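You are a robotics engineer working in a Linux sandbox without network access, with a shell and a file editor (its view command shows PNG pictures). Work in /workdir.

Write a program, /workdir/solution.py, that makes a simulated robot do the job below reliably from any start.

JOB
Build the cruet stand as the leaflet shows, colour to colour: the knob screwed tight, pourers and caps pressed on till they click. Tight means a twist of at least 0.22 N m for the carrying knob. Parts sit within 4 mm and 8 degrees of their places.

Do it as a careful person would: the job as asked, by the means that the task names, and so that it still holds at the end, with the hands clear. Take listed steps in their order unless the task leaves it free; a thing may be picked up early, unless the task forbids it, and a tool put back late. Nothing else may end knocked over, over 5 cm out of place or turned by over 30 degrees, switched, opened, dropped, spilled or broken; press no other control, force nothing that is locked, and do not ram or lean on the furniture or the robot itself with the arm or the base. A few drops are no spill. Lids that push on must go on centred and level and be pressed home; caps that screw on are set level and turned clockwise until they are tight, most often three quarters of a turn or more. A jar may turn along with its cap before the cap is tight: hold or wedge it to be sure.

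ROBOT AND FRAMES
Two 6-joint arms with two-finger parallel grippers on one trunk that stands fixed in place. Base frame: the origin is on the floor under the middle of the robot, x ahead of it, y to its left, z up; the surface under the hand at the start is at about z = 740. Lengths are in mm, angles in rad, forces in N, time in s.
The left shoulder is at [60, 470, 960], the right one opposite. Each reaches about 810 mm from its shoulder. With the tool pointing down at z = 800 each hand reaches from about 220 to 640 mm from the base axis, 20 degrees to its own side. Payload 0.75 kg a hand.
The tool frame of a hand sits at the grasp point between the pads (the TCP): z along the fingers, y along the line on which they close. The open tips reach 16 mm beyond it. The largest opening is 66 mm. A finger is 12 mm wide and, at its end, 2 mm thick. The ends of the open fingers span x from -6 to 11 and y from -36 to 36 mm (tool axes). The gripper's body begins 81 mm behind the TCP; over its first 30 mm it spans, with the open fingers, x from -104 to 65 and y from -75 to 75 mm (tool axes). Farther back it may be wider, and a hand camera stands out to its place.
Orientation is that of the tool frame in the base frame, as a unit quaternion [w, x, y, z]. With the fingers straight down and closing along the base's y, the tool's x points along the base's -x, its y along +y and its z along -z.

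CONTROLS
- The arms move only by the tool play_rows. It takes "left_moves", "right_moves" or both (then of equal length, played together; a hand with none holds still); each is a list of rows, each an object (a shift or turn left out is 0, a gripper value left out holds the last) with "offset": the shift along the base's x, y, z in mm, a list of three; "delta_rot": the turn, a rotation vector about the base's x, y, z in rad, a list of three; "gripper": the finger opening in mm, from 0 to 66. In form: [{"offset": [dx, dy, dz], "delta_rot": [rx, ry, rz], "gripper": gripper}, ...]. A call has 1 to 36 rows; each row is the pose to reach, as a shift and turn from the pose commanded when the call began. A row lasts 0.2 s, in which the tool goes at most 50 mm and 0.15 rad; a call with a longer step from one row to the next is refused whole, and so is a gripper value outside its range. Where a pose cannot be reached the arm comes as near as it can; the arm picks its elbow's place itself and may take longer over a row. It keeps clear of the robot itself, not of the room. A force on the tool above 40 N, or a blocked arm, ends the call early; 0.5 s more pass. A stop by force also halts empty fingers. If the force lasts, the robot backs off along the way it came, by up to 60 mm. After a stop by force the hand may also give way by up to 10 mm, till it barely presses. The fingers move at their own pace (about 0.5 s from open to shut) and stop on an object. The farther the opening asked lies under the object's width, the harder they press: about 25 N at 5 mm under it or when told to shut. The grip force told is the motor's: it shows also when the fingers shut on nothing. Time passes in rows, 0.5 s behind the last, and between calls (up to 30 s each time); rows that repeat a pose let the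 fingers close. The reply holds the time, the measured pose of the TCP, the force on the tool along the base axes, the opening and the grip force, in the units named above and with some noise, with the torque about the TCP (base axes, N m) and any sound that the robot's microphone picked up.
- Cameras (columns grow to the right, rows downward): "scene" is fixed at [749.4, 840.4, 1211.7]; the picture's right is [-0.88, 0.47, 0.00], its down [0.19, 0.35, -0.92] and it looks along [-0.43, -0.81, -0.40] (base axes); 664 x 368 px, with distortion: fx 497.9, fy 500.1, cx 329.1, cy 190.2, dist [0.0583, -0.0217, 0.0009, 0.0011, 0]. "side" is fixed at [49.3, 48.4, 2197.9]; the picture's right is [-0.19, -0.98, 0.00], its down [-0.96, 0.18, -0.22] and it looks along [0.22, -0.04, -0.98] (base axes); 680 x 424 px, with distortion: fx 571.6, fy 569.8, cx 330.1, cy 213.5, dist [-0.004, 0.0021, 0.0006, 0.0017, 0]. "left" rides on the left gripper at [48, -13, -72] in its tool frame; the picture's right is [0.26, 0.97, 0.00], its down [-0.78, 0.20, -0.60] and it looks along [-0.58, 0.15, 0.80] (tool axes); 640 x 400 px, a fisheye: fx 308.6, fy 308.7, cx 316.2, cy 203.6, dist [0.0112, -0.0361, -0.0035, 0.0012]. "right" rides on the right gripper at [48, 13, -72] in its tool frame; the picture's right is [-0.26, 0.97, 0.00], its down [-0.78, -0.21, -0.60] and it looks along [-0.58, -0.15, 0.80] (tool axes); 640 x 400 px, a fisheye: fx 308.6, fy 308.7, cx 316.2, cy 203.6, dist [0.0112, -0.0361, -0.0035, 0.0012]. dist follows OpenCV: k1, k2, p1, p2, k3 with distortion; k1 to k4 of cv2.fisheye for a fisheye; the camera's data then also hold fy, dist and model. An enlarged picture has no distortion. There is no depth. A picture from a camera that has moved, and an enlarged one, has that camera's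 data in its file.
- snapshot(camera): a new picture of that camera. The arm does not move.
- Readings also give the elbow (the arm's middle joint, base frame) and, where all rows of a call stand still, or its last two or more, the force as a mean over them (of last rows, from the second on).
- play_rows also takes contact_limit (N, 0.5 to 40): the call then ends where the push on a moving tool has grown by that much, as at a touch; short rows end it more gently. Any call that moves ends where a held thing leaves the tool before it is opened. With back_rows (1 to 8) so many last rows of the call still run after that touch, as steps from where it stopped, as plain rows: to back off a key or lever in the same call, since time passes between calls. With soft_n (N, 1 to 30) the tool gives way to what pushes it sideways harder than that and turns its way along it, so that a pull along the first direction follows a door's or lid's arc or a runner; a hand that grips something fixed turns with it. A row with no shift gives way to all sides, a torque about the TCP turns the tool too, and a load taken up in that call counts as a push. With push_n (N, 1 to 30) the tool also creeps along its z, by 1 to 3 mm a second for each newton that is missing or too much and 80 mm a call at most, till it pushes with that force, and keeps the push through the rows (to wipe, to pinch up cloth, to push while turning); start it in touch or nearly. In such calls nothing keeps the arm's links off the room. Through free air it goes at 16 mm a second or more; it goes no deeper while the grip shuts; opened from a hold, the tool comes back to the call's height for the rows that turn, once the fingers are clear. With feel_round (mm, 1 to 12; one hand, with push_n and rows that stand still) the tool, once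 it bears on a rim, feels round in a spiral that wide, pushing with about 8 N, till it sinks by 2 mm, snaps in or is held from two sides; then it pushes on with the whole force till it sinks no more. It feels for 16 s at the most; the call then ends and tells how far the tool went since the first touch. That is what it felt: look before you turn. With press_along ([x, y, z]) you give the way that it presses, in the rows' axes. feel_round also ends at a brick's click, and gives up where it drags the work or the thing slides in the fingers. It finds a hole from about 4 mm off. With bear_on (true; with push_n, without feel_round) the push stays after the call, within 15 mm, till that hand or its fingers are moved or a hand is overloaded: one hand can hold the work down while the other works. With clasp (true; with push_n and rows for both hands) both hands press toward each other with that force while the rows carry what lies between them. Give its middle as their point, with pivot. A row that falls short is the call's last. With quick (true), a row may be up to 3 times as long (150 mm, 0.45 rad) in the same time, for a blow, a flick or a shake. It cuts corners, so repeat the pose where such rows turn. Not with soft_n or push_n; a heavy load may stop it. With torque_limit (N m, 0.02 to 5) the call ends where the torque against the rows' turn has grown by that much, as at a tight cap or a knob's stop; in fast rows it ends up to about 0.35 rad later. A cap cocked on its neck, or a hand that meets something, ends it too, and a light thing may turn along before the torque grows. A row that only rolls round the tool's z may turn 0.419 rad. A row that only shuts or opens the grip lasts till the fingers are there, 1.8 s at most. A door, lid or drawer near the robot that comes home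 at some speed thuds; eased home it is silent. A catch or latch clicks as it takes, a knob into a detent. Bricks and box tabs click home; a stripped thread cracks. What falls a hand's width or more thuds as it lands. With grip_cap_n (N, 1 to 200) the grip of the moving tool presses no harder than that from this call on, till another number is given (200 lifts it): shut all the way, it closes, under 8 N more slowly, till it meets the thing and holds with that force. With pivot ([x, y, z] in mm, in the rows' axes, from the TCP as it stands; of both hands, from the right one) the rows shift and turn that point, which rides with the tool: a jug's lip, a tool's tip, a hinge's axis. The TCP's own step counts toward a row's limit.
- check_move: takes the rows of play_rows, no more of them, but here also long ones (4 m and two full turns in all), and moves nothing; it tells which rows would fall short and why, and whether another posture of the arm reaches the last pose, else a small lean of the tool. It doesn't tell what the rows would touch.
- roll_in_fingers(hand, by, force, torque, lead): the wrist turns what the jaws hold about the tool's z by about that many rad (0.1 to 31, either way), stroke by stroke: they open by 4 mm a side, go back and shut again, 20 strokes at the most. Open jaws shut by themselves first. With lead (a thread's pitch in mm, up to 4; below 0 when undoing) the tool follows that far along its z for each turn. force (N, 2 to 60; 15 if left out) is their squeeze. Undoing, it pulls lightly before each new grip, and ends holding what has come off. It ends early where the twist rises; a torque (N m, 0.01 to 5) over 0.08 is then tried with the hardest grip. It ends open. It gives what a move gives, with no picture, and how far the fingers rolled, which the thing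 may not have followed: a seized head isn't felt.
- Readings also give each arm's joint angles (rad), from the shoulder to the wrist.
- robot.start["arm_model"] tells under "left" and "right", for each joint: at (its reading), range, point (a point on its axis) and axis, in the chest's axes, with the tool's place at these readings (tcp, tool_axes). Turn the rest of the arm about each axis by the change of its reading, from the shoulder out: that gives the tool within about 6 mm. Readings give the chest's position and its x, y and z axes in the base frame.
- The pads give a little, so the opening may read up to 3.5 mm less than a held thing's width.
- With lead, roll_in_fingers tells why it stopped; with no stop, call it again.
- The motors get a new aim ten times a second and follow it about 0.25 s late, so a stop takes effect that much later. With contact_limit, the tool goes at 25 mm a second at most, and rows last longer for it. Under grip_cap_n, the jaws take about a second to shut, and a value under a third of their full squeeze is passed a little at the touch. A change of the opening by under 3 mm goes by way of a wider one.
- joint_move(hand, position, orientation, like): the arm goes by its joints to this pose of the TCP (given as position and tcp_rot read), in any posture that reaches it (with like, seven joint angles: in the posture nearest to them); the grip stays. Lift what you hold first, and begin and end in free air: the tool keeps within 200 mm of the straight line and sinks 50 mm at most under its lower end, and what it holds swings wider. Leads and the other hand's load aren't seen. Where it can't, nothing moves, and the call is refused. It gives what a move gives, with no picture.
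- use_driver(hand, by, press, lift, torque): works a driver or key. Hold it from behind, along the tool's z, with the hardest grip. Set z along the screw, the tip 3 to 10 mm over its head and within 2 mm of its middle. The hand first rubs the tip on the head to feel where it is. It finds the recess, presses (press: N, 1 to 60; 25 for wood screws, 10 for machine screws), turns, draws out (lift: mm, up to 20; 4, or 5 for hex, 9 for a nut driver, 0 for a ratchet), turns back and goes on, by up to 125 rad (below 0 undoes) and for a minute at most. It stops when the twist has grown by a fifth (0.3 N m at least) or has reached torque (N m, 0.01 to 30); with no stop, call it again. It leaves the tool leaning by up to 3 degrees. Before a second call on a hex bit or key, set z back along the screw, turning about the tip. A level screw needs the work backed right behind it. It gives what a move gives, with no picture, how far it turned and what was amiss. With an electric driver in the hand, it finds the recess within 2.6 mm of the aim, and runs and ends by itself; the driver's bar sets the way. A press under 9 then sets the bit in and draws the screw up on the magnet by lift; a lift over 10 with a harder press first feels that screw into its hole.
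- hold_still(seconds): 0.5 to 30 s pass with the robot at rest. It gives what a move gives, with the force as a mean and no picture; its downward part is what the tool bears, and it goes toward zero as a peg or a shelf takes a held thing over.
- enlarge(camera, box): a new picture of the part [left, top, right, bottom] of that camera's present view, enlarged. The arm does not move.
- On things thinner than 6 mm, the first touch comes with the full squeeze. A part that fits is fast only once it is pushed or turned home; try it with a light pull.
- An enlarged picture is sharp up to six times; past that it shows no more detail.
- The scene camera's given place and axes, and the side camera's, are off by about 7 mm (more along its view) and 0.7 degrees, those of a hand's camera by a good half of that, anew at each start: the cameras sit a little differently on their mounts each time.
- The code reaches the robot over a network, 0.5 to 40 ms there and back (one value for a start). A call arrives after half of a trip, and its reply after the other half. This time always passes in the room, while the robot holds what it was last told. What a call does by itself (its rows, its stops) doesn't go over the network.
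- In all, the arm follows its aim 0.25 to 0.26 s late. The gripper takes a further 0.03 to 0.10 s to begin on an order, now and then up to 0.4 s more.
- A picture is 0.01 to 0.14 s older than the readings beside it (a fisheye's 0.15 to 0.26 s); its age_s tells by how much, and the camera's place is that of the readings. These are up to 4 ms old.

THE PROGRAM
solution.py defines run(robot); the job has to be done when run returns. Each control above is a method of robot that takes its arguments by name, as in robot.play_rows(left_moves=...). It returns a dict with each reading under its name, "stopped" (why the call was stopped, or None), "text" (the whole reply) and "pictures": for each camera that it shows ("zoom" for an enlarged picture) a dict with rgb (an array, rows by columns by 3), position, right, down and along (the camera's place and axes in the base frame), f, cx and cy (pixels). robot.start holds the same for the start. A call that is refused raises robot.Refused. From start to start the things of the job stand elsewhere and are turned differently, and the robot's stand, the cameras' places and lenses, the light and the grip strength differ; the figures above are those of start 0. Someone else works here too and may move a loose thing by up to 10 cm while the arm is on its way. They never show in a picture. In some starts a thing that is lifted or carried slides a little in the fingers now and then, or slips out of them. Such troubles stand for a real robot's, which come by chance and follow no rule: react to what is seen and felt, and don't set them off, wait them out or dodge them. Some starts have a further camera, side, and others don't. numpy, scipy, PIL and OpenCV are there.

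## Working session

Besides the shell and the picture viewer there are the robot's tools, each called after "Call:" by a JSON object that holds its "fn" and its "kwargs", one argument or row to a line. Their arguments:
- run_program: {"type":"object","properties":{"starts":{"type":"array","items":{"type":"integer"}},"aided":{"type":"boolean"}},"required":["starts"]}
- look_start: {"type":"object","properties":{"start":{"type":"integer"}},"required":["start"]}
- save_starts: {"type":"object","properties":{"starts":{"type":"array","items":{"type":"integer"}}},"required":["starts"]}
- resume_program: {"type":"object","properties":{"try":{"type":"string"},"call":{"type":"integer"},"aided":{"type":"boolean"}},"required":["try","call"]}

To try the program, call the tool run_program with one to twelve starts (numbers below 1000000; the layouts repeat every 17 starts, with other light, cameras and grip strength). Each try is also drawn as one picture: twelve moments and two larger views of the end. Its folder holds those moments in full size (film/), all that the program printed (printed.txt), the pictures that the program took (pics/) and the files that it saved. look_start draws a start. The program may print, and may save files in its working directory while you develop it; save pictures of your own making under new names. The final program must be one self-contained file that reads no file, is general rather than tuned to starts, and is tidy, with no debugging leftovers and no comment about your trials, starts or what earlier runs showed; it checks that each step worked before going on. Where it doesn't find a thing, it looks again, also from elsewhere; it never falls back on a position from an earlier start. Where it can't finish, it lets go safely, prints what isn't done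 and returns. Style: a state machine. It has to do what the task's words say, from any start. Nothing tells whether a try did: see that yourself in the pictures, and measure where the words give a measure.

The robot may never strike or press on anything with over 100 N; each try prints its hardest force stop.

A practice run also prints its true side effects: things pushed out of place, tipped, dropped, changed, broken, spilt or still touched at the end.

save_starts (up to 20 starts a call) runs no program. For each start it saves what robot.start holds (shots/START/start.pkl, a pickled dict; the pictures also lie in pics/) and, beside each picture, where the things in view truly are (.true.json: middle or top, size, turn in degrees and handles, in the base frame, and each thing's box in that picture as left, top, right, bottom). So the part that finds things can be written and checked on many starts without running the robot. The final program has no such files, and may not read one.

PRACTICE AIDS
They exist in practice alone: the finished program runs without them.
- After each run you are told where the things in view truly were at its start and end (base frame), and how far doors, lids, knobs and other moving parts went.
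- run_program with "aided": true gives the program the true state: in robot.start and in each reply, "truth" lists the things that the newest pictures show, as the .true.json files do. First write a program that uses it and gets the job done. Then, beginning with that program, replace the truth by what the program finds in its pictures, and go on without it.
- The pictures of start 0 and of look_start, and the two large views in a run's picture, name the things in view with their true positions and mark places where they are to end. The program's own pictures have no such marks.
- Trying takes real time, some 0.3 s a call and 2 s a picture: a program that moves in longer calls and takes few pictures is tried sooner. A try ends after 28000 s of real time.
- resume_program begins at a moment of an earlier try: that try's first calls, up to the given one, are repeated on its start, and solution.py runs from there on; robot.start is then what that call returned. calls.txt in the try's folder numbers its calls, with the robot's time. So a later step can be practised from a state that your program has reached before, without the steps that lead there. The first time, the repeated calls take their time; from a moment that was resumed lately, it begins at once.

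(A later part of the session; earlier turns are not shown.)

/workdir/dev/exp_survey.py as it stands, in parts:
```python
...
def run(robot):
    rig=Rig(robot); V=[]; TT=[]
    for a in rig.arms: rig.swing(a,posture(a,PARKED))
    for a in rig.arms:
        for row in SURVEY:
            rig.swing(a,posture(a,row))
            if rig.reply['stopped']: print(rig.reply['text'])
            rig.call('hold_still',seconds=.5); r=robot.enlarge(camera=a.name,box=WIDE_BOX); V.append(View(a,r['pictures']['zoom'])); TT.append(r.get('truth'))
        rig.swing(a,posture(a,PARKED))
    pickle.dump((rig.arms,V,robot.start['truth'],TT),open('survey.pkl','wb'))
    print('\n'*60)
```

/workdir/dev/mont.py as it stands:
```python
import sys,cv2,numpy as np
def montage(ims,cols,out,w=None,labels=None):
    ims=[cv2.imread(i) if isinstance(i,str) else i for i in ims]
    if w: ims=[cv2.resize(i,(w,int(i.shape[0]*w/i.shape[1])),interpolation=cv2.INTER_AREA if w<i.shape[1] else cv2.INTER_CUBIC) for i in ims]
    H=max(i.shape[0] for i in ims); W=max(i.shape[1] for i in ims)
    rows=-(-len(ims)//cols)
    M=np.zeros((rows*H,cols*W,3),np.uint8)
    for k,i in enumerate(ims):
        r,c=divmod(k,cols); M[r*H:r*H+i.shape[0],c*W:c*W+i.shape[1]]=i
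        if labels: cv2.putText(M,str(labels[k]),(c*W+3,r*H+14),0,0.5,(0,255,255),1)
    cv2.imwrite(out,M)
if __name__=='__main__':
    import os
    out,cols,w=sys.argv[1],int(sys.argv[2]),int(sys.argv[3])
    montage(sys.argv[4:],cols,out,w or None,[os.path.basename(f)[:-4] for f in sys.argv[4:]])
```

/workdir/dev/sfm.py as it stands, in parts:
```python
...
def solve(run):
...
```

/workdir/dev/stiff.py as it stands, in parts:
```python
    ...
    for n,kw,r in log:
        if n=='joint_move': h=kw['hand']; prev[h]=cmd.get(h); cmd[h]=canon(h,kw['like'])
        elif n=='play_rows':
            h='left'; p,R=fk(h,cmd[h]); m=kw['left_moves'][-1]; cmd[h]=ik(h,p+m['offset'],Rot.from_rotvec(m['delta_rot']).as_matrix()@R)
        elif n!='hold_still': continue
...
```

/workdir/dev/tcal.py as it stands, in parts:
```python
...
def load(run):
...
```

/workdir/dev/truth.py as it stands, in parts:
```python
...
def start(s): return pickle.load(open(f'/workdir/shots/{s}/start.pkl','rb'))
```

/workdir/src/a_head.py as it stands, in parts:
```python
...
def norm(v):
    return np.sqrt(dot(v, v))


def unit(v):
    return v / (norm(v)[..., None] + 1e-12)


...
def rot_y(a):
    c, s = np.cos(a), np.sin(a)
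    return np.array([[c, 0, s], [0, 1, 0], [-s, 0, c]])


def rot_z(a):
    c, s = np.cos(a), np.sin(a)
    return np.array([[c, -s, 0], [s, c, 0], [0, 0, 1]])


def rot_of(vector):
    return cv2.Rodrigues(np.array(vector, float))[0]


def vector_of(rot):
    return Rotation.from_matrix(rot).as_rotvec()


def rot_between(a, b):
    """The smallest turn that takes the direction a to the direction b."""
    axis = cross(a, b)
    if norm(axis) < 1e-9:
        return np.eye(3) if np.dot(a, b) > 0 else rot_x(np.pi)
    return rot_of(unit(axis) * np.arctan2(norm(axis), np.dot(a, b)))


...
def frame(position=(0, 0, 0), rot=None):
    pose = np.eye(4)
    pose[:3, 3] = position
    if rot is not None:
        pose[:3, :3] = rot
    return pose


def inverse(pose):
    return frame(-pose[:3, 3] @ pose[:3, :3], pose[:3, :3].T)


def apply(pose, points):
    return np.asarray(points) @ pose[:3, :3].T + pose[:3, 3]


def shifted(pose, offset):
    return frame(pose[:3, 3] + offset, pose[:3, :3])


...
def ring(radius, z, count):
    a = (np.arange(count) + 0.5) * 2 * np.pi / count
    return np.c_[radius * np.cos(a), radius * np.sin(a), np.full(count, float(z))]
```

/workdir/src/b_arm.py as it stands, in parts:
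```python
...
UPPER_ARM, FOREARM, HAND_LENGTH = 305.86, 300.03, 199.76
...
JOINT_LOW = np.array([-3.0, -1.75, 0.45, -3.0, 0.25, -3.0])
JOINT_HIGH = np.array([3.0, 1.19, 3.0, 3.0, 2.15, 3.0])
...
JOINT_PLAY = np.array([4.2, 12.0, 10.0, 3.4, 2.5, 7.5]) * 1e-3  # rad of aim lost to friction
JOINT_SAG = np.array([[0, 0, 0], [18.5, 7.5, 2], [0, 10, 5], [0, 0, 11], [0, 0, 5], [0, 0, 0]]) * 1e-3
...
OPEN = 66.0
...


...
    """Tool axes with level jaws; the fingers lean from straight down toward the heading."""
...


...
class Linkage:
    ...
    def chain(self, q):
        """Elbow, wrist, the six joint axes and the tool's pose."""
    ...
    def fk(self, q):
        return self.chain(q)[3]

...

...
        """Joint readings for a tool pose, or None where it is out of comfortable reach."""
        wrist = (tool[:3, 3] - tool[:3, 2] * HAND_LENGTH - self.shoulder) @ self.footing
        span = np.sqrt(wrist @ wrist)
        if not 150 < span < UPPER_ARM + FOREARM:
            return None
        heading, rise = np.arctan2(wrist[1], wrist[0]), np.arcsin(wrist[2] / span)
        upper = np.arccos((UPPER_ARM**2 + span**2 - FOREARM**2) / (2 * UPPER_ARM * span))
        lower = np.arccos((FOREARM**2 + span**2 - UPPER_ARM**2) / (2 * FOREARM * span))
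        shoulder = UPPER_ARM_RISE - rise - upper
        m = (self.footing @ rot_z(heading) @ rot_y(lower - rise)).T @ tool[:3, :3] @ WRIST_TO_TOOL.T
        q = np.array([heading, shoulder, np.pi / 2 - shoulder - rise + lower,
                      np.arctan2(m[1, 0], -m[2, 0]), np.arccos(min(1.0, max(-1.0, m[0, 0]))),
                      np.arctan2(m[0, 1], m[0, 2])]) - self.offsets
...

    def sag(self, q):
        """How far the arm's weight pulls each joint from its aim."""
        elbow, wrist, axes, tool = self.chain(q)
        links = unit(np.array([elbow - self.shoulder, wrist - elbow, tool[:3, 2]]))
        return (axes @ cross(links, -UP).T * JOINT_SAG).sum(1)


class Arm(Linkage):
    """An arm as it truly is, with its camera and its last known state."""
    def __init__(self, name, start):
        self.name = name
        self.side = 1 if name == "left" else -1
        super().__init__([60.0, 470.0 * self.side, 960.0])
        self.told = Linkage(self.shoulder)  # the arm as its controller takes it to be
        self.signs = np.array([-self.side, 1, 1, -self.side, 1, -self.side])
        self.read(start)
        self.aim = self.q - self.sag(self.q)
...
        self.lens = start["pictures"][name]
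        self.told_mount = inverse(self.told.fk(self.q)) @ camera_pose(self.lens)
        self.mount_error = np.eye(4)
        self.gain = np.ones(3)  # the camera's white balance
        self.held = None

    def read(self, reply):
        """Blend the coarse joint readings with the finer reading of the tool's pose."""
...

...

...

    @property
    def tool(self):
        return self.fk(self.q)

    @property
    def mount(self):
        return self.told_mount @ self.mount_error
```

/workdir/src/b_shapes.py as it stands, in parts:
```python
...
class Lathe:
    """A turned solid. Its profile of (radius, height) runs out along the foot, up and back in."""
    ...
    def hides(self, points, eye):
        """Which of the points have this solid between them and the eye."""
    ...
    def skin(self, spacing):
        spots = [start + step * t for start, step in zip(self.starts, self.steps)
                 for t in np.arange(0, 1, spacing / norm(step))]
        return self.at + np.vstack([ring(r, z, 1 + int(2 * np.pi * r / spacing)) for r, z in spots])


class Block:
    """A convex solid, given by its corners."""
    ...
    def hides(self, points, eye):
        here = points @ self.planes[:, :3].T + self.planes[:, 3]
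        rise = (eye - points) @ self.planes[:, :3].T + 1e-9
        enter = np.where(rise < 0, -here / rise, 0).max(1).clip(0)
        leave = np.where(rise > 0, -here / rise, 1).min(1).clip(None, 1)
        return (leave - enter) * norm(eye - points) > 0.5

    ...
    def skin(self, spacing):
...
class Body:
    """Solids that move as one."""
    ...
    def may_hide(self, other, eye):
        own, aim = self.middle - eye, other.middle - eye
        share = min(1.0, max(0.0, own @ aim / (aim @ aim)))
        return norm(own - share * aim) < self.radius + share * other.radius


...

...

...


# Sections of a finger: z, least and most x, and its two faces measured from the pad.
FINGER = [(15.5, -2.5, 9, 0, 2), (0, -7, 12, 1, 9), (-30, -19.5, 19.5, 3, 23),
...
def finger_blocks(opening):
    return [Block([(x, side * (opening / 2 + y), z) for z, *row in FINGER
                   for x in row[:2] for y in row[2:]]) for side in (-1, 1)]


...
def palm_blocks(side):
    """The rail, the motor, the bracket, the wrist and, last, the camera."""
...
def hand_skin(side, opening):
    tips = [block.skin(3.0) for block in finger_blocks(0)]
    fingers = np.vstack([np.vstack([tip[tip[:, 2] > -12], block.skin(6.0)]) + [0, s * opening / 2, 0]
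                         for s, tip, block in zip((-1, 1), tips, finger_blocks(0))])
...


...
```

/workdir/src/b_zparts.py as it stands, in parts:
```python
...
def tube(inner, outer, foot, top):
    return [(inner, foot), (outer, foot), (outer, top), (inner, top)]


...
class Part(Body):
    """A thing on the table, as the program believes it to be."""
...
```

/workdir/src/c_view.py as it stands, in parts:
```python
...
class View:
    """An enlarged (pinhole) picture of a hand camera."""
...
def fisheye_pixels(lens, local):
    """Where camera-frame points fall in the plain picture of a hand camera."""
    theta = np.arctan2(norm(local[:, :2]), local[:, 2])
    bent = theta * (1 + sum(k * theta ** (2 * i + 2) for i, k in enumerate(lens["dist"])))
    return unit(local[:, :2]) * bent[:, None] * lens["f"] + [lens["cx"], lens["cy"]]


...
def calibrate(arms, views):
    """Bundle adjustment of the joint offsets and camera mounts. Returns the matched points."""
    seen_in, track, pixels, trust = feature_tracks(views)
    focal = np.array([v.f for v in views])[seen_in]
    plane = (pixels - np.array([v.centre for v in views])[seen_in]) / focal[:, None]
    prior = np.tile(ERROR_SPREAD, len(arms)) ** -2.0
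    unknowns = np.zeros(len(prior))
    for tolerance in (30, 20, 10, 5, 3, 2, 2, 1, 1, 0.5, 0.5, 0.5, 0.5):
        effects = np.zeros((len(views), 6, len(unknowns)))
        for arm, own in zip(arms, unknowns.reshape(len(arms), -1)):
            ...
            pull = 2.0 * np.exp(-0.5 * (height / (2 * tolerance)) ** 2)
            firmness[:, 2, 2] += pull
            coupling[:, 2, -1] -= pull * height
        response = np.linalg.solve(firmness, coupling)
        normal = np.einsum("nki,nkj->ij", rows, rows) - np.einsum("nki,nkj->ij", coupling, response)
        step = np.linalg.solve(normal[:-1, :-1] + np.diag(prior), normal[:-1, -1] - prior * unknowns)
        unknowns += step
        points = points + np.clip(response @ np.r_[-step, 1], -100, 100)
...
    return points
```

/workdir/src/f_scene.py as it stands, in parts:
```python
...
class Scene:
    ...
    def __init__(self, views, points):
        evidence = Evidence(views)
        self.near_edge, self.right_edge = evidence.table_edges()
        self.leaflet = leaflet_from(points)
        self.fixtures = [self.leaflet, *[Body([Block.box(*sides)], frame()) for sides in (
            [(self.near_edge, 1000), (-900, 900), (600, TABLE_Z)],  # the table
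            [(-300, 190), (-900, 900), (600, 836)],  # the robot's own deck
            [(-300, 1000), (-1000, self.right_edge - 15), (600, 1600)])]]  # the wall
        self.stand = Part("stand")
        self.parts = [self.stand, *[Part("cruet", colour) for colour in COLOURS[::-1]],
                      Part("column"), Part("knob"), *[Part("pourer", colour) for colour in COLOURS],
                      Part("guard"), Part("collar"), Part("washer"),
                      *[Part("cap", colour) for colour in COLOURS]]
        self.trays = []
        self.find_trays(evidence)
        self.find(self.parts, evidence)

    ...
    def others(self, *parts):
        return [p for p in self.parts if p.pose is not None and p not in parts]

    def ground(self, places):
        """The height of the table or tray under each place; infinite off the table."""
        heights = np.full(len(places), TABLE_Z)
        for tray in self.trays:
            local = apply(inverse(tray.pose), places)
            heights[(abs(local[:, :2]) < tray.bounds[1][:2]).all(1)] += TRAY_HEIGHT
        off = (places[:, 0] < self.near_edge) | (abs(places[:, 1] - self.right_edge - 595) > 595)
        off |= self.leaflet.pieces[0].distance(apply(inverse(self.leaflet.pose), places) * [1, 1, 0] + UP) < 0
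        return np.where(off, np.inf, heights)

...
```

```bash
cd /workdir
python - <<'EOF'
import re
p='/workdir/src/b_arm.py'; s=open(p).read()
s=s.replace('''OPEN = 66.0
''','''JOINT_STIFFNESS = np.array([60.0, 300.0, 300.0, 13.0, 40.0, 12.0]) * 1e3  # N mm per rad
OPEN = 66.0
''')
s=s.replace('''def tool_rot(heading, lean, flipped=False):
    """Tool axes with level jaws; the fingers lean from straight down toward the heading."""
    upright = np.diag([1.0, -1.0, -1.0] if flipped else [-1.0, 1.0, -1.0])
    return rot_z(heading) @ rot_y(-lean) @ upright
''','''def tool_rot(heading, lean):
    """Tool axes with level jaws; the fingers lean from straight down toward the heading."""
    return rot_z(heading) @ rot_y(np.pi - lean)
''')
s=s.replace('''        return q if (q > JOINT_LOW).all() and (q < JOINT_HIGH).all() else None
''','''        overhang = UPPER_ARM * np.sin(min(q[1], 0)) * np.sin(q[0]) * np.sign(self.shoulder[1])
        return q if (q > JOINT_LOW).all() and (q < JOINT_HIGH).all() and overhang < 38 else None
''')
s=s.replace('''        self.aim = self.q - self.sag(self.q)
''','''        self.aim = self.q - self.sag(self.q)
        self.way = np.zeros(6)  # from -1 to 1, the side of its play that each joint's aim is on
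''')
s=s.replace('''    @property
    def tool(self):''','''    def take_up_play(self, step):
        """The change of aim that lets the joints start on this step."""
        way, self.way = self.way, np.clip(self.way + step / 0.001, -1, 1)
        return (self.way - way) * JOINT_PLAY

    def strain(self, q, wrench):
        """The change of aim with which the pads exert a force and torque."""
        return self.jacobian(q, apply(self.fk(q), PAD)).T @ wrench / JOINT_STIFFNESS

    @property
    def tool(self):''')
s=s.replace('''OPEN = 66.0
''','''OPEN = 66.0
PAD = np.array([2.0, 0.0, 8.0])  # middle of the pads, in the tool frame
''')
open(p,'w').write(s)
p='/workdir/src/b_shapes.py'; s=open(p).read()
s=s.replace('''PAD = np.array([3.0, 0.0, 6.0])  # middle of the pads, in the tool frame
''','')
s=s.replace('''    return np.vstack([fingers] + [block.skin(11.0) for block in palm_blocks(side)])
''','''    palm = [block.skin(11.0) for block in palm_blocks(side)]
    return np.vstack([fingers] + [points + 3 * unit(points - points.mean(0)) for points in palm])
''')
s=s.replace('''# Sections of a finger''','''class Space:
    """The free space between some bodies."""

    def __init__(self, bodies):
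        self.bodies = bodies
        boxes = np.array([apply(b.pose, list(itertools.product(*zip(*b.bounds)))) for b in bodies])
        self.low, self.high = boxes.min(1), boxes.max(1)

    def gap(self, points, limit):
        near = ((self.low < points.max(0) + limit) & (self.high > points.min(0) - limit)).all(1)
        return min([limit] + [body.gap(points, limit) for body in itertools.compress(self.bodies, near)])


# Sections of a finger''')
open(p,'w').write(s)
p='/workdir/src/c_view.py'; s=open(p).read()
s=s.replace('''Returns the error in pixels."""''','''Returns the matched points."""''')
s=s.replace('''    calibrate.dbg = points, np.linalg.inv(normal[:-1, :-1] + np.diag(prior)), unknowns  # DEV
    return np.median(norm(miss))
''','''    calibrate.dbg = np.median(norm(miss)), len(points)  # DEV
    return points
''')
open(p,'w').write(s)
EOF
cat > src/d_rig.py <<'EOF'
# --------------------------------------------------------------------------- the robot

ROW_SHIFT, ROW_TURN, ROWS_PER_CALL = 47.0, 0.14, 36
BRISK, GENTLE = 28.0, 9.0  # mean mm per row
WIDE_BOX = [120, 0, 510, 290]
WEIGHTS = {"cruet": 1.6}  # N


class Setback(Exception):
    """Something did not go as planned."""


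def ease(count):
    """Shares of a way for so many rows, with a soft start and end."""
    t = np.arange(1, count + 1) / count
    return t * t * (3 - 2 * t)


def pose_change(before, after):
    return after[:3, 3] - before[:3, 3], vector_of(after[:3, :3] @ before[:3, :3].T)


def push(down=0.0, twist=0.0):
    """The wrench of a downward force in N and a counter-clockwise twist in N m."""
    return np.array([0, 0, -down, 0, 0, 1000 * twist])


class Rig:
    """The robot's calls, put in terms of joint aims and base-frame points."""

    def __init__(self, robot):
        self.robot = robot
        self.arms = [Arm(name, robot.start) for name in ("left", "right")]
        self.heard = ""
        self.still = True

    def other(self, arm):
        return self.arms[arm is self.arms[0]]

    def call(self, control, **arguments):
        reply = getattr(self.robot, control)(**arguments)
        for arm in self.arms:
            arm.read(reply)
            if arm.held:
                arm.held.pose = arm.tool @ arm.grip
        self.heard += str(reply.get("sound", ""))
        self.still = control == "hold_still"
        self.reply = reply
        return reply

    def play(self, arm, aims, grip=None, **options):
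        """Play a row for each joint aim, or several where the step to it is long."""
        rows = [arm.aim]
        for aim in aims:
            shift, turn = pose_change(arm.told.fk(rows[-1]), arm.told.fk(aim))
            count = 1 + int(max(norm(shift) / ROW_SHIFT, norm(turn) / ROW_TURN))
            rows += list(np.linspace(rows[-1], aim, count + 1)[1:])
        for batch in np.array_split(rows[1:], 1 + (len(rows) - 2) // ROWS_PER_CALL):
            changes = [pose_change(arm.told.fk(arm.aim), arm.told.fk(aim)) for aim in batch]
            moves = [{"offset": shift.tolist(), "delta_rot": turn.tolist()} for shift, turn in changes]
            if grip is not None:
                moves[0]["gripper"] = float(grip)
            reply = self.call("play_rows", **{arm.name + "_moves": moves}, **options)
            arm.aim = batch[-1]
            if reply["stopped"] or "now the measured one" in reply["text"]:
                arm.aim, arm.way = arm.q, np.clip(arm.sag(arm.q) / JOINT_PLAY, -1, 1)
                raise Setback(f"the {arm.name} arm was stopped: {reply['stopped']}")

    def swing(self, arm, q):
        """Go by the joints, through free air; this also sets the aim afresh."""
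        aim = q - arm.sag(q)
        pose = arm.told.fk(aim)
        self.call("joint_move", hand=arm.name, position=pose[:3, 3].tolist(),
                  orientation=np.roll(Rotation.from_matrix(pose[:3, :3]).as_quat(), 1).tolist(),
                  like=np.insert(aim * arm.signs, 2, 0.0).tolist())
        arm.aim, arm.way = aim, np.zeros(6)

    def glide(self, arm, legs, pace=BRISK, grip=None, wrench=None):
        """Follow lists of joint angles, making up for sag and friction."""
        if wrench is None:
            wrench = push(-WEIGHTS.get(arm.held and arm.held.kind, 0.0))
        aims, last = [], arm.q
        for leg in legs:
            path = np.array([last, *leg])
            poses = [arm.fk(q) for q in path]
            rows = np.cumsum([0] + [max(norm(shift) / pace, norm(turn) / 0.085) + 1e-6
                                    for shift, turn in map(pose_change, poses, poses[1:])])
            for share in ease(2 + int(rows[-1])) if rows[-1] > 0.02 else []:
                q = np.array([np.interp(share * rows[-1], rows, joint) for joint in path.T])
                arm.take_up_play(q - last)
                aims.append(q - arm.sag(q) + arm.way * JOINT_PLAY + arm.strain(q, wrench))
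                last = q
        self.play(arm, aims or [arm.aim], grip)

    def slide(self, arm, tool, pace=GENTLE, **options):
        """Take the tool along a straight line."""
        begin = arm.tool
        shift, turn = pose_change(begin, tool)
        leg = [arm.ik(frame(begin[:3, 3] + share * shift, rot_of(share * turn) @ begin[:3, :3]), 0.2)
               for share in np.linspace(0, 1, 2 + int(norm(shift) / 5))[1:]]
        if any(q is None for q in leg):
            raise Setback(f"the {arm.name} arm cannot reach that far")
        self.glide(arm, [leg], pace, **options)

    def steer(self, arm, point, shift):
        """Shift a point of the tool a little; the wrist, which has least friction, corrects sideways."""
        jacobian = arm.jacobian(arm.q, point)
        fine = np.r_[shift[:2] / max(1, norm(shift[:2]) / 2.5), 0, 0, 0, 0]
        weighted = jacobian * np.array([1, 1, 0.15, 20, 20, 5])[:, None]
        step = np.linalg.solve(jacobian, np.r_[shift, 0, 0, 0] - fine) + np.linalg.solve(
            weighted.T @ weighted + np.diag(np.repeat([500.0, 5.0], 3) ** 2), weighted.T @ fine)
        self.play(arm, [arm.aim + step + arm.take_up_play(step)] * 2)

    def set_fingers(self, arm, opening):
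        self.play(arm, [arm.aim] * 2, min(opening, OPEN))

    def picture(self, arm, box):
        if not self.still:
            self.call("hold_still", seconds=0.5)
        reply = self.robot.enlarge(camera=arm.name, box=[float(v) for v in box])
        view, other = View(arm, reply["pictures"]["zoom"]), self.other(arm)
        view.other_hand = [Body(finger_blocks(round(other.opening)) + palm_blocks(other.side), other.tool)]
        return view

    def close_up(self, arm, centre, radius):
        """An enlarged picture of a ball in the base frame."""
        local = apply(inverse(arm.tool @ arm.mount), centre)
        rim = local + ring(radius, 0, 16) @ rot_between(UP, unit(local)).T
        pixels = fisheye_pixels(arm.lens, rim)
        size = np.array(arm.lens["rgb"].shape[1::-1])
        low = np.clip(pixels.min(0), 0, size - 40)
        return self.picture(arm, np.r_[low, np.clip(pixels.max(0), low + 40, size)])


# Poses of the left hand (x, y, z, heading, lean, roll); the right hand takes their mirror images.
PARKED = (300, 420, 1030, 0, 0, 0)
SURVEY = [(470, 380, 1040, 0.1, 0.1, -0.2), (460, 170, 1000, 1.2, 0.6, 0.4),
          (520, 260, 1000, 1.3, 0.8, -0.2), (300, 50, 1020, 0.7, 0.6, 0.0),
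          (230, 230, 1050, 0.8, 0.5, 0.8), (250, -20, 1040, -0.9, 0.6, -0.4),
          (500, -10, 1050, -1.1, 0.7, 0.9), (520, 120, 1070, -1.4, 0.6, 0.9),
          (590, 390, 1010, -0.9, 0.0, 1.2), (560, 380, 1010, -1.7, 0.0, 0.2),
          (550, 380, 1060, -1.6, -0.3, 0.0), (360, 390, 1010, -1.9, -0.3, -0.2),
          (360, 390, 1040, -0.6, 0.4, 0.3), (370, 400, 1000, -1.8, 0.1, -1.0)]


def posture(arm, row):
    x, y, z, heading, lean, roll = np.multiply(row, [1, arm.side] * 3)
    return arm.told.ik(frame([x, y, z], tool_rot(heading, lean) @ rot_z(roll))) - arm.offsets


EOF
python - <<'EOF'
p='/workdir/src/b_arm.py'; s=open(p).read()
s=s.replace('''    def ik(self, tool):
        """Joint readings for a tool pose, or None where it is out of comfortable reach."""''','''    def ik(self, tool, slack=0.0):
        """Joint readings for a tool pose, or None where it is out of comfortable reach."""''')
s=s.replace('''        overhang = UPPER_ARM * np.sin(min(q[1], 0)) * np.sin(q[0]) * np.sign(self.shoulder[1])
        return q if (q > JOINT_LOW).all() and (q < JOINT_HIGH).all() and overhang < 38 else None
''','''        outward = np.sin(min(shoulder, 0)) * np.sin(heading) * np.sign(self.shoulder[1])
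        excess = max((JOINT_LOW - q).max(), (q - JOINT_HIGH).max(), outward - OUTWARD_LEAN)
        return q if excess < slack else None
''')
s=s.replace('''JOINT_PLAY =''','''OUTWARD_LEAN = 0.125  # the most that an upper arm may lean toward the wall
JOINT_PLAY =''')
open(p,'w').write(s)
EOF
cd dev; python - <<'EOF'
from lib import *
st=pickle.load(open('../shots/0/start.pkl','rb'))
print([j['range'] for j in st['arm_model']['left']['joints']] if 'joints' in st['arm_model']['left'] else st['arm_model']['left'])
a=Arm('right',st); print([posture(a,r) is not None for r in SURVEY], len(hand_skin(1,40)))
arms,V,T,X=pickle.load(open('sv/171.pkl','rb')); print([a.offsets for a in arms])
EOF
```

```text
{'at': [0.89308, 0.23038, 0.0, 1.42367, 0.0, 1.51023, 0.88977], 'range': [[-3.05433, 3.05433], [-1.81514, 1.22173], [0.0, 0.0], [0.03491, 3.10669], [-3.05433, 3.05433], [-1.8326, 2.19911], [-3.05433, 3.05433]], 'point': [[60.0, 470.0, -48.0], [60.0, 470.0, 0.0], [60.0, 470.0, 0.0], [139.3, 371.5, 278.5], [264.3, 216.2, 261.8], [326.8, 138.6, 253.5], [325.3, 140.4, 148.8]], 'axis': [[0.0, 0.0, -1.0], [0.779, 0.627, 0.0], [0.0, 0.0, 0.0], [0.779, 0.627, 0.0], [-0.6248, 0.7763, 0.0833], [0.779, 0.627, 0.0], [0.0143, -0.0178, 0.9997]], 'slides': [False, False, False, False, False, False, False], 'tcp': [324.0, 142.1, 53.8], 'tool_axes': [[-0.9999, 0.0024, 0.0136], [0.0027, 0.9998, 0.0178], [-0.0135, 0.0178, -0.9998]]}
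[True, True, True, True, True, True, True, True, True, True, True, True, True, True] 2024
[array([-0.  ,  0.  ,  0.01,  0.02, -0.01,  0.01]), array([-0.  , -0.  ,  0.  ,  0.02, -0.02,  0.03])]
```

```bash
cd /workdir && sed -i 's/^JOINT_LOW = .*/JOINT_LOW = np.array([-2.95, -1.7, 0.5, -2.95, 0.25, -2.95])/; s/^JOINT_HIGH = .*/JOINT_HIGH = np.array([2.95, 1.12, 3.0, 2.95, 2.1, 2.95])/' src/b_arm.py && sed -i 's/@ begin\[:3, :3\]), 0.2)/@ begin[:3, :3]), SLACK)/' src/d_rig.py && sed -i 's/^OUTWARD_LEAN = /SLACK = 0.09  # rad by which a correction may pass these limits\nOUTWARD_LEAN = /' src/b_arm.py
cat > src/g_plan.py <<'EOF'
# --------------------------------------------------------------------------- planning

# Where a part may be gripped: the height along its axis and its width there, the best first.
GRIPS = {"cruet": [(64, 48), (112, 24)], "column": [(93, 20), (60, 20)], "guard": [(11, 21), (15, 21)],
         "collar": [(9, 26)], "washer": [(2, 24), (7, 24)], "knob": [(56, 34), (13, 22)],
         "pourer": [(22, 27)], "cap": [(11.5, 14)]}
LEANS = np.radians(np.r_[-150:0:15, 0:30:10, 30:85:6, 90:151:10])
SPINS = np.radians(np.arange(0, 360, 10))
QUARTERS = np.arange(4) * np.pi / 2
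FLOOR_GAP, PASSING_GAP = 1.3, 22.0
PICK_OPENING, RELEASE_OPENING = 11, 7  # beyond the part's width


@dataclass(eq=False)
class Step:
    """A part and its place on another; it is guided for the last `entry` mm of its way down."""

    part: Part
    base: Part
    spot: tuple
    entry: float
    done: bool = False

    @property
    def goal(self):
        return self.base.pose @ frame(self.spot)

    @property
    def most_drop(self):
        """How far the part may be left to slide down the rod by itself."""
        return min(self.entry - 7, 40) if self.part.kind in ("column", "guard", "collar", "washer") else 0


def leaflet_steps(scene):
    part, stand = scene.part, scene.stand
    on_rod = {"column": DECK_Z, "guard": 121, "collar": 137, "washer": 149, "knob": 151}
    return [*[Step(part("cruet", c), stand, (*SEAT_SPOTS[c], SEAT_Z), 12) for c in COLOURS],
            *[Step(part(kind), stand, (0, 0, z), ROD_TOP - z) for kind, z in on_rod.items()],
            *[Step(part("pourer", c), part("cruet", c), (0, 0, 111), 14) for c in COLOURS],
            *[Step(part("cap", c), part("pourer", c), (0, 0, 42), 14) for c in COLOURS]]


@dataclass
class Stance:
    """A pose of a hand, and how awkward it is."""

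    cost: float = np.inf
    arm: Arm = None
    tool: np.ndarray = None
    width: float = 0.0

    def __lt__(self, other):
        return self.cost < other.cost

    def __bool__(self):
        return bool(np.isfinite(self.cost))


def hold(height, lean, spin=0.0):
    """The tool's pose in the frame of a part that it grips."""
    rot = tool_rot(spin, lean)
    return frame(height * UP - rot @ PAD, rot)


def strain_cost(q):
    """Grows as the elbow or the wrist comes near to being straight."""
    return 0.12 / (q[2] - 0.38) + 0.06 / (q[4] - 0.15) + 0.05 * (abs(q[3]) + abs(q[5]))


class Planner:
    """Chooses poses and ways for the hands that keep clear of the scene."""

    def __init__(self, rig, scene):
        self.rig, self.scene = rig, scene

    def space(self, without=(), extra=(), floors=True):
        """The free space; what the hands hold is left out."""
        scene, held = self.scene, [arm.held for arm in self.rig.arms]
        fittings = [Body(tray.pieces[1:], tray.pose) for tray in scene.trays]
        return Space([*scene.others(*without, *held), *scene.fixtures, *fittings, *extra,
                      *(scene.floors if floors else ())])

    def other_hand(self, arm, tool=None):
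        other = self.rig.other(arm)
        tool = other.tool if tool is None else tool
        held = [other.held.at(tool @ other.grip)] if other.held else []
        return [Body(finger_blocks(round(other.opening)) + palm_blocks(other.side), tool), *held]

    def skin(self, arm, q, opening):
        """Points on the hand and the end of the forearm."""
        elbow, wrist, _, tool = arm.chain(q)
        forearm = np.vstack([ring(32, z, 10) for z in (50, 75, 100)]) @ rot_between(UP, unit(elbow - wrist)).T
        return np.vstack([apply(tool, hand_skin(arm.side, round(min(opening, OPEN)))), wrist + forearm])

    def stance(self, arm, tools, opening, space, rise, most_lift, lift_cost):
        """The best of these tool poses; it may be lifted for room, and must be able to rise."""
        best, floors = Stance(), Space(self.scene.floors)
        reachable = [(q, tool) for tool in tools if (q := arm.ik(tool)) is not None]
        for q, tool in sorted(reachable, key=lambda entry: strain_cost(entry[0])):
            above = arm.ik(shifted(tool, rise * UP))
            if above is None:
                continue
            cost = max(strain_cost(q), strain_cost(above))
            if cost + 0.5 > best.cost:
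                continue
            points = self.skin(arm, q, opening)
            low = points[points[:, 2] < TABLE_Z + 12]
            lifts = [lift for lift in np.r_[0:5.1:0.5, 8:41:4] if lift <= max(most_lift, 0)]
            lifts = list(itertools.dropwhile(
                lambda lift: len(low) and floors.gap(low + lift * UP, 2) < FLOOR_GAP, lifts))
            for lift in lifts[:1] + [lift for lift in lifts[1:] if lift % 4 == 0 and most_lift > 5]:
                gap = space.gap(points + lift * UP, 10)
                total = cost + lift * lift_cost + 5 / gap if gap > 1.2 else np.inf
                best = min(best, Stance(total, arm, shifted(tool, lift * UP)))
                if cost + lift * lift_cost + 0.5 > best.cost:
                    break
        return best

    def spun(self, part, pose, tool):
        """The tool poses that hold a part so, with the part at this pose or one that looks the same."""
        return [pose @ frame(rot=rot_z(spin)) @ tool for spin in (QUARTERS if part.kind == "guard" else SPINS)]

    def picking(self, arm, part, pose, tool, width, space):
        stance = self.stance(arm, self.spun(part, pose, tool), width + PICK_OPENING, space, 45, 5, 0.08)
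        stance.width = width
        return stance

    def placing(self, arm, step, tool, width, space):
        return self.stance(arm, self.spun(step.part, step.goal, tool), width + RELEASE_OPENING, space,
                           step.entry + 25, step.most_drop, 0.02)

    @lru_cache(maxsize=None)
    def holds(self, arm, kind):
        """The ways to grip a part that keep the rest of the hand off it: cost, tool pose and width."""
        part, found = Part(kind, COLOURS[0], frame()), []
        spins = np.radians(np.arange(0, 90, 7.5)) if kind == "guard" else [0]
        for (rank, (height, width)), lean, spin in itertools.product(enumerate(GRIPS[kind]), LEANS, spins):
            tool = hold(height, lean, spin)
            if part.gap(apply(tool, hand_skin(arm.side, width + 4)), 2) > 0.9:
                found.append((0.6 * rank + 0.3 * abs(lean - 0.9), tool, width))
        return found

    def transfer(self, part, pose, finish):
        """The best way to pick a part up so that finish(arm, tool, width, space) can put it down."""
        best, space = Stance(), self.space([part])
        for arm in self.rig.arms:
            for cost, tool, width in self.holds(arm, part.kind):
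                if any(arm.ik(option) is not None for option in self.spun(part, pose, tool)):
                    cost += finish(arm, tool, width, space).cost
                    if cost + 0.6 < best.cost:
                        pick = self.picking(arm, part, pose, tool, width, space)
                        pick.cost += cost
                        best = min(best, pick)
        return best

    def viewpoint(self, arm, focus, probes, distances, merit, extra=()):
        """A pose from which the hand's camera sees the probes; merit(sight) rates its direction."""
        options, mount = [], arm.mount
        for heading, lean, distance in itertools.product(SPINS[::2], (0.15, 0.45, 0.75, 0.95), distances):
            rot = tool_rot(heading, lean)
            sight = rot @ mount[:3, :3] @ unit(np.array([0, -0.27, 1]))
            tool = frame(focus - distance * sight - rot @ mount[:3, 3], rot)
            q = arm.ik(tool)
            if q is not None:
                worth = merit(sight) * np.sqrt(distances[0] / distance) / (1 + 0.3 * strain_cost(q))
                options.append((worth, q, tool))
        best, space = Stance(), self.space(extra=extra)
        target = Body([Lathe(tube(0, 20, -20, 20), None)], frame(focus))
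        for worth, q, tool in sorted(options, key=lambda option: -option[0]):
            if -worth > best.cost:
                break
            if space.gap(self.skin(arm, q, OPEN), 30) == 30:
                eye, seen = apply(tool, mount[:3, 3]), np.ones(len(probes), bool)
                for body in space.bodies:
                    if body.may_hide(target, eye) and body.gap(probes, 1) == 1:
                        seen &= ~body.hides(probes, eye)
                best = min(best, Stance(-worth * (0.05 + seen.mean() ** 2) / 1.05, arm, tool))
        return best

    def route(self, arm, goal, opening):
        """Legs of joint angles to a goal: up, across and down, as low as leaves room."""
        def shaft(q):
            steps = (arm.ik(shifted(arm.fk(q), rise * UP), SLACK) for rise in range(20, 400, 20))
            return [q, *itertools.takewhile(lambda step: step is not None, steps)]

        def gap(q):
            points = self.skin(arm, q, opening)
            if arm.held:
                points = np.vstack([points, apply(arm.fk(q) @ arm.grip, arm.held.skin[::3])])
            return space.gap(points, PASSING_GAP)

        space = self.space(extra=self.other_hand(arm))
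        shafts = shaft(arm.q), shaft(goal)
        heights = np.array([arm.tool[2, 3], arm.fk(goal)[2, 3]])
        best, best_gap = None, 5.0
        for z in np.arange(heights.min(), 1160, 20):
            up, down = [own[:1 + max(0, round((z - height) / 20))] for own, height in zip(shafts, heights)]
            length = norm(arm.fk(up[-1])[:3, 3] - arm.fk(down[-1])[:3, 3]) + 100 * norm(up[-1] - down[-1])
            across = np.linspace(up[-1], down[-1], 2 + int(length / 20))
            least = PASSING_GAP
            for q in [across[-1], *across]:
                least = min(least, gap(q))
                if least <= best_gap:
                    break
            else:
                best, best_gap = [up, across, down[::-1]], least
                if least == PASSING_GAP:
                    break
        if best is None:
            raise Setback(f"no free way for the {arm.name} arm")
        return best


EOF
python - <<'EOF'
p='/workdir/src/f_scene.py'; s=open(p).read()
s=s.replace('''        self.fixtures = [self.leaflet, *[Body([Block.box(*sides)], frame()) for sides in (
            [(self.near_edge, 1000), (-900, 900), (600, TABLE_Z)],  # the table
            [(-300, 190), (-900, 900), (600, 836)],  # the robot's own deck
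            [(-300, 1000), (-1000, self.right_edge - 15), (600, 1600)])]]  # the wall
''','''        self.table, deck, wall = [Body([Block.box(*sides)], frame()) for sides in (
            [(self.near_edge, 1000), (-900, 900), (600, TABLE_Z)],
            [(-300, 190), (-900, 900), (600, 836)],
            [(-300, 1000), (-1000, self.right_edge - 15), (600, 1600)])]
        self.fixtures = [self.leaflet, deck, wall]
''')
s=s.replace('''    def ground(self''','''    @property
    def floors(self):
        return [self.table, *[Body(tray.pieces[:1], tray.pose) for tray in self.trays]]

    def ground(self''')
open(p,'w').write(s)
EOF
cd dev; cat > offl.py <<'EOF'
from lib import *
def load(s):
    arms,V,T,X=pickle.load(open(f'sv/{s}.pkl','rb')); S=pickle.load(open(f'sv/scene{s}.pkl','rb'))
    if not hasattr(S,'table'): S.table=S.fixtures.pop(1)
    rig=Rig.__new__(Rig); rig.arms=arms
    for a in arms: a.q=posture(a,PARKED); a.opening=66
    return rig,S
def desc(st):
    if not st: return 'NONE'
    z=st.tool[:3,2]; return f"{st.arm.name[0]}{st.cost:.1f} l{np.degrees(np.arccos(-z[2]))*(1 if st.tool[2,0]<0 else -1):.0f} h{np.degrees(np.arctan2(z[1],z[0])):.0f} w{st.width:.0f}"
EOF
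cat > p1.py <<'EOF'
from offl import *
for s in map(int,sys.argv[1:]):
    rig,S=load(s); P=Planner(rig,S); steps=leaflet_steps(S); t=time.time(); out=[]
    steps[:4]=sorted(steps[:4],key=lambda st:-norm(st.goal[:3,3]-rig.arms[0].shoulder))
    for st in steps:
        if st.part.pose is not None:
            b=P.transfer(st.part,st.part.pose,lambda arm,*a:P.placing(arm,st,*a))
            m=f'{st.part.kind[:3]}{(st.part.colour or " ")[0]} {desc(b)}'
            if b and st.most_drop:
                g=inverse(st.part.pose)@b.tool; pl=P.placing(b.arm,st,g,b.width,P.space([st.part]))
                m+=f' drop {(pl.tool@inverse(g))[2,3]-st.goal[2,3]:.0f}' if pl else ' NOPLACE'
            if s==171 or not b or b.cost>2.8 or 'NOP' in m or st.part.kind=='guard': out.append(m)
        st.part.pose=st.goal
    print(s%17,f'{time.time()-t:.0f}s',' | '.join(out),flush=True)
EOF
export OMP_NUM_THREADS=1 OPENBLAS_NUM_THREADS=1; seq 170 186 | xargs -P 2 -n 9 python p1.py
```

```text
9 23s gua  r2.8 l42 h-28 w21 drop 4 | col  l4.5 l54 h-167 w26 drop 8 | was  l3.2 l-30 h150 w24 drop 8 | poug NONE | capg l3.1 l10 h-60 w14 | capy r3.2 l-45 h-62 w14 | capr r3.5 l-45 h-87 w14 | capb r4.4 l54 h-52 w14
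0 30s gua  r2.7 l30 h-40 w21 drop 4 | col  l4.3 l30 h-154 w26 drop 8 | was  l3.0 l10 h-155 w24 drop 8 | capg r3.3 l-45 h-159 w14 | capy r3.7 l-15 h-147 w14 | capr NONE | capb r3.7 l-45 h-179 w14
10 16s crur NONE | gua  r2.7 l36 h-44 w21 drop 4 | col  l4.2 l-60 h42 w26 drop 8 | was  l3.2 l36 h-131 w24 drop 8 | poug NONE | pour r3.3 l60 h-99 w27 | capg r4.0 l-30 h51 w14 | capy r3.2 l-45 h79 w14 | capr r3.9 l-45 h-113 w14 | capb r3.9 l-45 h120 w14
1 22s crur l2.4 l54 h49 w24 | cruy l1.7 l54 h-155 w48 | crub l1.7 l20 h-4 w48 | crug l1.7 l48 h88 w48 | col  l2.1 l42 h50 w20 drop 0 | gua  r2.7 l36 h-37 w21 drop 4 | col  l4.4 l48 h29 w26 drop 8 | was  l3.1 l36 h89 w24 drop 8 | kno  l1.6 l42 h109 w34 | poug r2.2 l36 h-92 w27 | pouy r2.2 l36 h148 w27 | pour r2.6 l54 h152 w27 | poub NONE | capg r3.1 l-45 h-41 w14 | capy r3.6 l-45 h172 w14 | capr r3.5 l-45 h-130 w14 | capb r5.8 l60 h111 w14
11 28s gua  r2.7 l20 h-44 w21 drop 4 | col  l4.4 l20 h-165 w26 drop 8 | was  l3.2 l20 h176 w24 drop 8 | capg r3.1 l-45 h-149 w14 | capy r3.2 l10 h80 w14 | capr r3.5 l10 h28 w14 | capb r4.2 l-30 h-59 w14
2 22s crur NONE | gua  r2.6 l10 h51 w21 drop 4 | col  l4.4 l54 h-78 w26 drop 8 | was  l3.1 l36 h-145 w24 drop 8 | capg r2.8 l0 h-68 w14 | capy r3.9 l-25 h134 w14 | capr r4.1 l-30 h65 w14
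12 20s gua  r2.6 l20 h-38 w21 drop 4 | col  l3.9 l10 h-17 w26 drop 8 | was  l3.3 l54 h-138 w24 drop 8 | capg r2.9 l0 h5 w14 | capy r4.7 l-20 h-84 w14 | capr r3.0 l-45 h133 w14 | capb r3.6 l-45 h-92 w14
3 26s gua  r2.8 l30 h-44 w21 drop 4 | col  l4.2 l-45 h-100 w26 drop 8 | was  l3.2 l20 h-178 w24 drop 8 | capg r3.2 l-45 h-144 w14 | capr r3.4 l10 h71 w14 | capb r4.9 l48 h84 w14
13 30s crug NONE | gua  r2.7 l30 h-37 w21 drop 4 | col  l3.4 l10 h87 w26 drop 8 | was  l2.9 l10 h60 w24 drop 8 | capg r3.8 l-45 h-101 w14 | capy r3.6 l-15 h179 w14 | capr r3.4 l10 h70 w14 | capb r4.4 l-30 h61 w14
4 24s gua  r2.7 l20 h-45 w21 drop 4 | col  l3.0 l-7 h105 w26 drop 8 | was  l3.2 l-30 h139 w24 drop 8 | capg r4.4 l-31 h-175 w14 | capy r3.8 l-15 h-177 w14 | capr r3.0 l-15 h-138 w14 | capb r3.3 l-45 h-158 w14
5 19s gua  r2.7 l30 h-44 w21 drop 4 | col  l4.4 l36 h83 w26 drop 8 | was  l3.2 l-30 h134 w24 drop 8 | capg r3.4 l-45 h-91 w14 | capy r3.8 l-15 h175 w14 | capr r3.1 l-15 h-171 w14 | capb r4.5 l-35 h169 w14
14 27s gua  r2.5 l10 h31 w21 drop 4 | col  l4.4 l54 h-111 w26 drop 8 | was  l3.2 l36 h57 w24 drop 8 | capy r4.9 l10 h-142 w14 | capr r4.4 l30 h-132 w14 | capb r4.5 l36 h105 w14
15 20s crur NONE | gua  r2.8 l36 h-45 w21 drop 4 | col  l4.4 l36 h120 w26 drop 8 | was  l3.2 l36 h87 w24 drop 8 | capg r3.8 l-45 h-134 w14 | capy r3.3 l-45 h-41 w14 | capr r4.6 l-26 h77 w14 | capb r3.6 l54 h-70 w14
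6 25s gua  r2.7 l36 h-38 w21 drop 4 | col  l4.4 l42 h-115 w26 drop 8 | was  l3.1 l20 h-146 w24 drop 8 | poug r2.9 l54 h148 w27 | pouy r4.9 l30 h138 w27 | capg l3.2 l10 h-59 w14 | capy r3.0 l-45 h108 w14 | capr r3.7 l-45 h-42 w14 | capb r3.9 l-45 h-75 w14
16 23s gua  r2.7 l30 h-45 w21 drop 4 | col  l4.4 l36 h95 w26 drop 8 | was  l3.1 l-30 h133 w24 drop 8 | capg r4.3 l-45 h177 w14 | capy r2.9 l-15 h-148 w14 | capr r3.6 l-15 h-119 w14 | capb r4.5 l48 h110 w14
7 29s gua  r2.6 l20 h-58 w21 drop 4 | col  l4.4 l48 h-168 w26 drop 8 | was  l3.1 l36 h70 w24 drop 8 | pouy r3.2 l-5 h4 w27 | capg r5.3 l11 h174 w14 | capy r3.1 l-0 h-85 w14 | capr r3.1 l-0 h-26 w14 | capb r3.8 l-45 h-58 w14
8 25s gua  r2.6 l30 h-45 w21 drop 4 | col  l4.6 l30 h91 w26 drop 8 | was  l3.2 l36 h73 w24 drop 8 | capg r5.4 l1 h-29 w14 | capy r3.3 l-15 h-177 w14 | capr r3.4 l-15 h-132 w14 | capb r3.7 l-30 h80 w14
```

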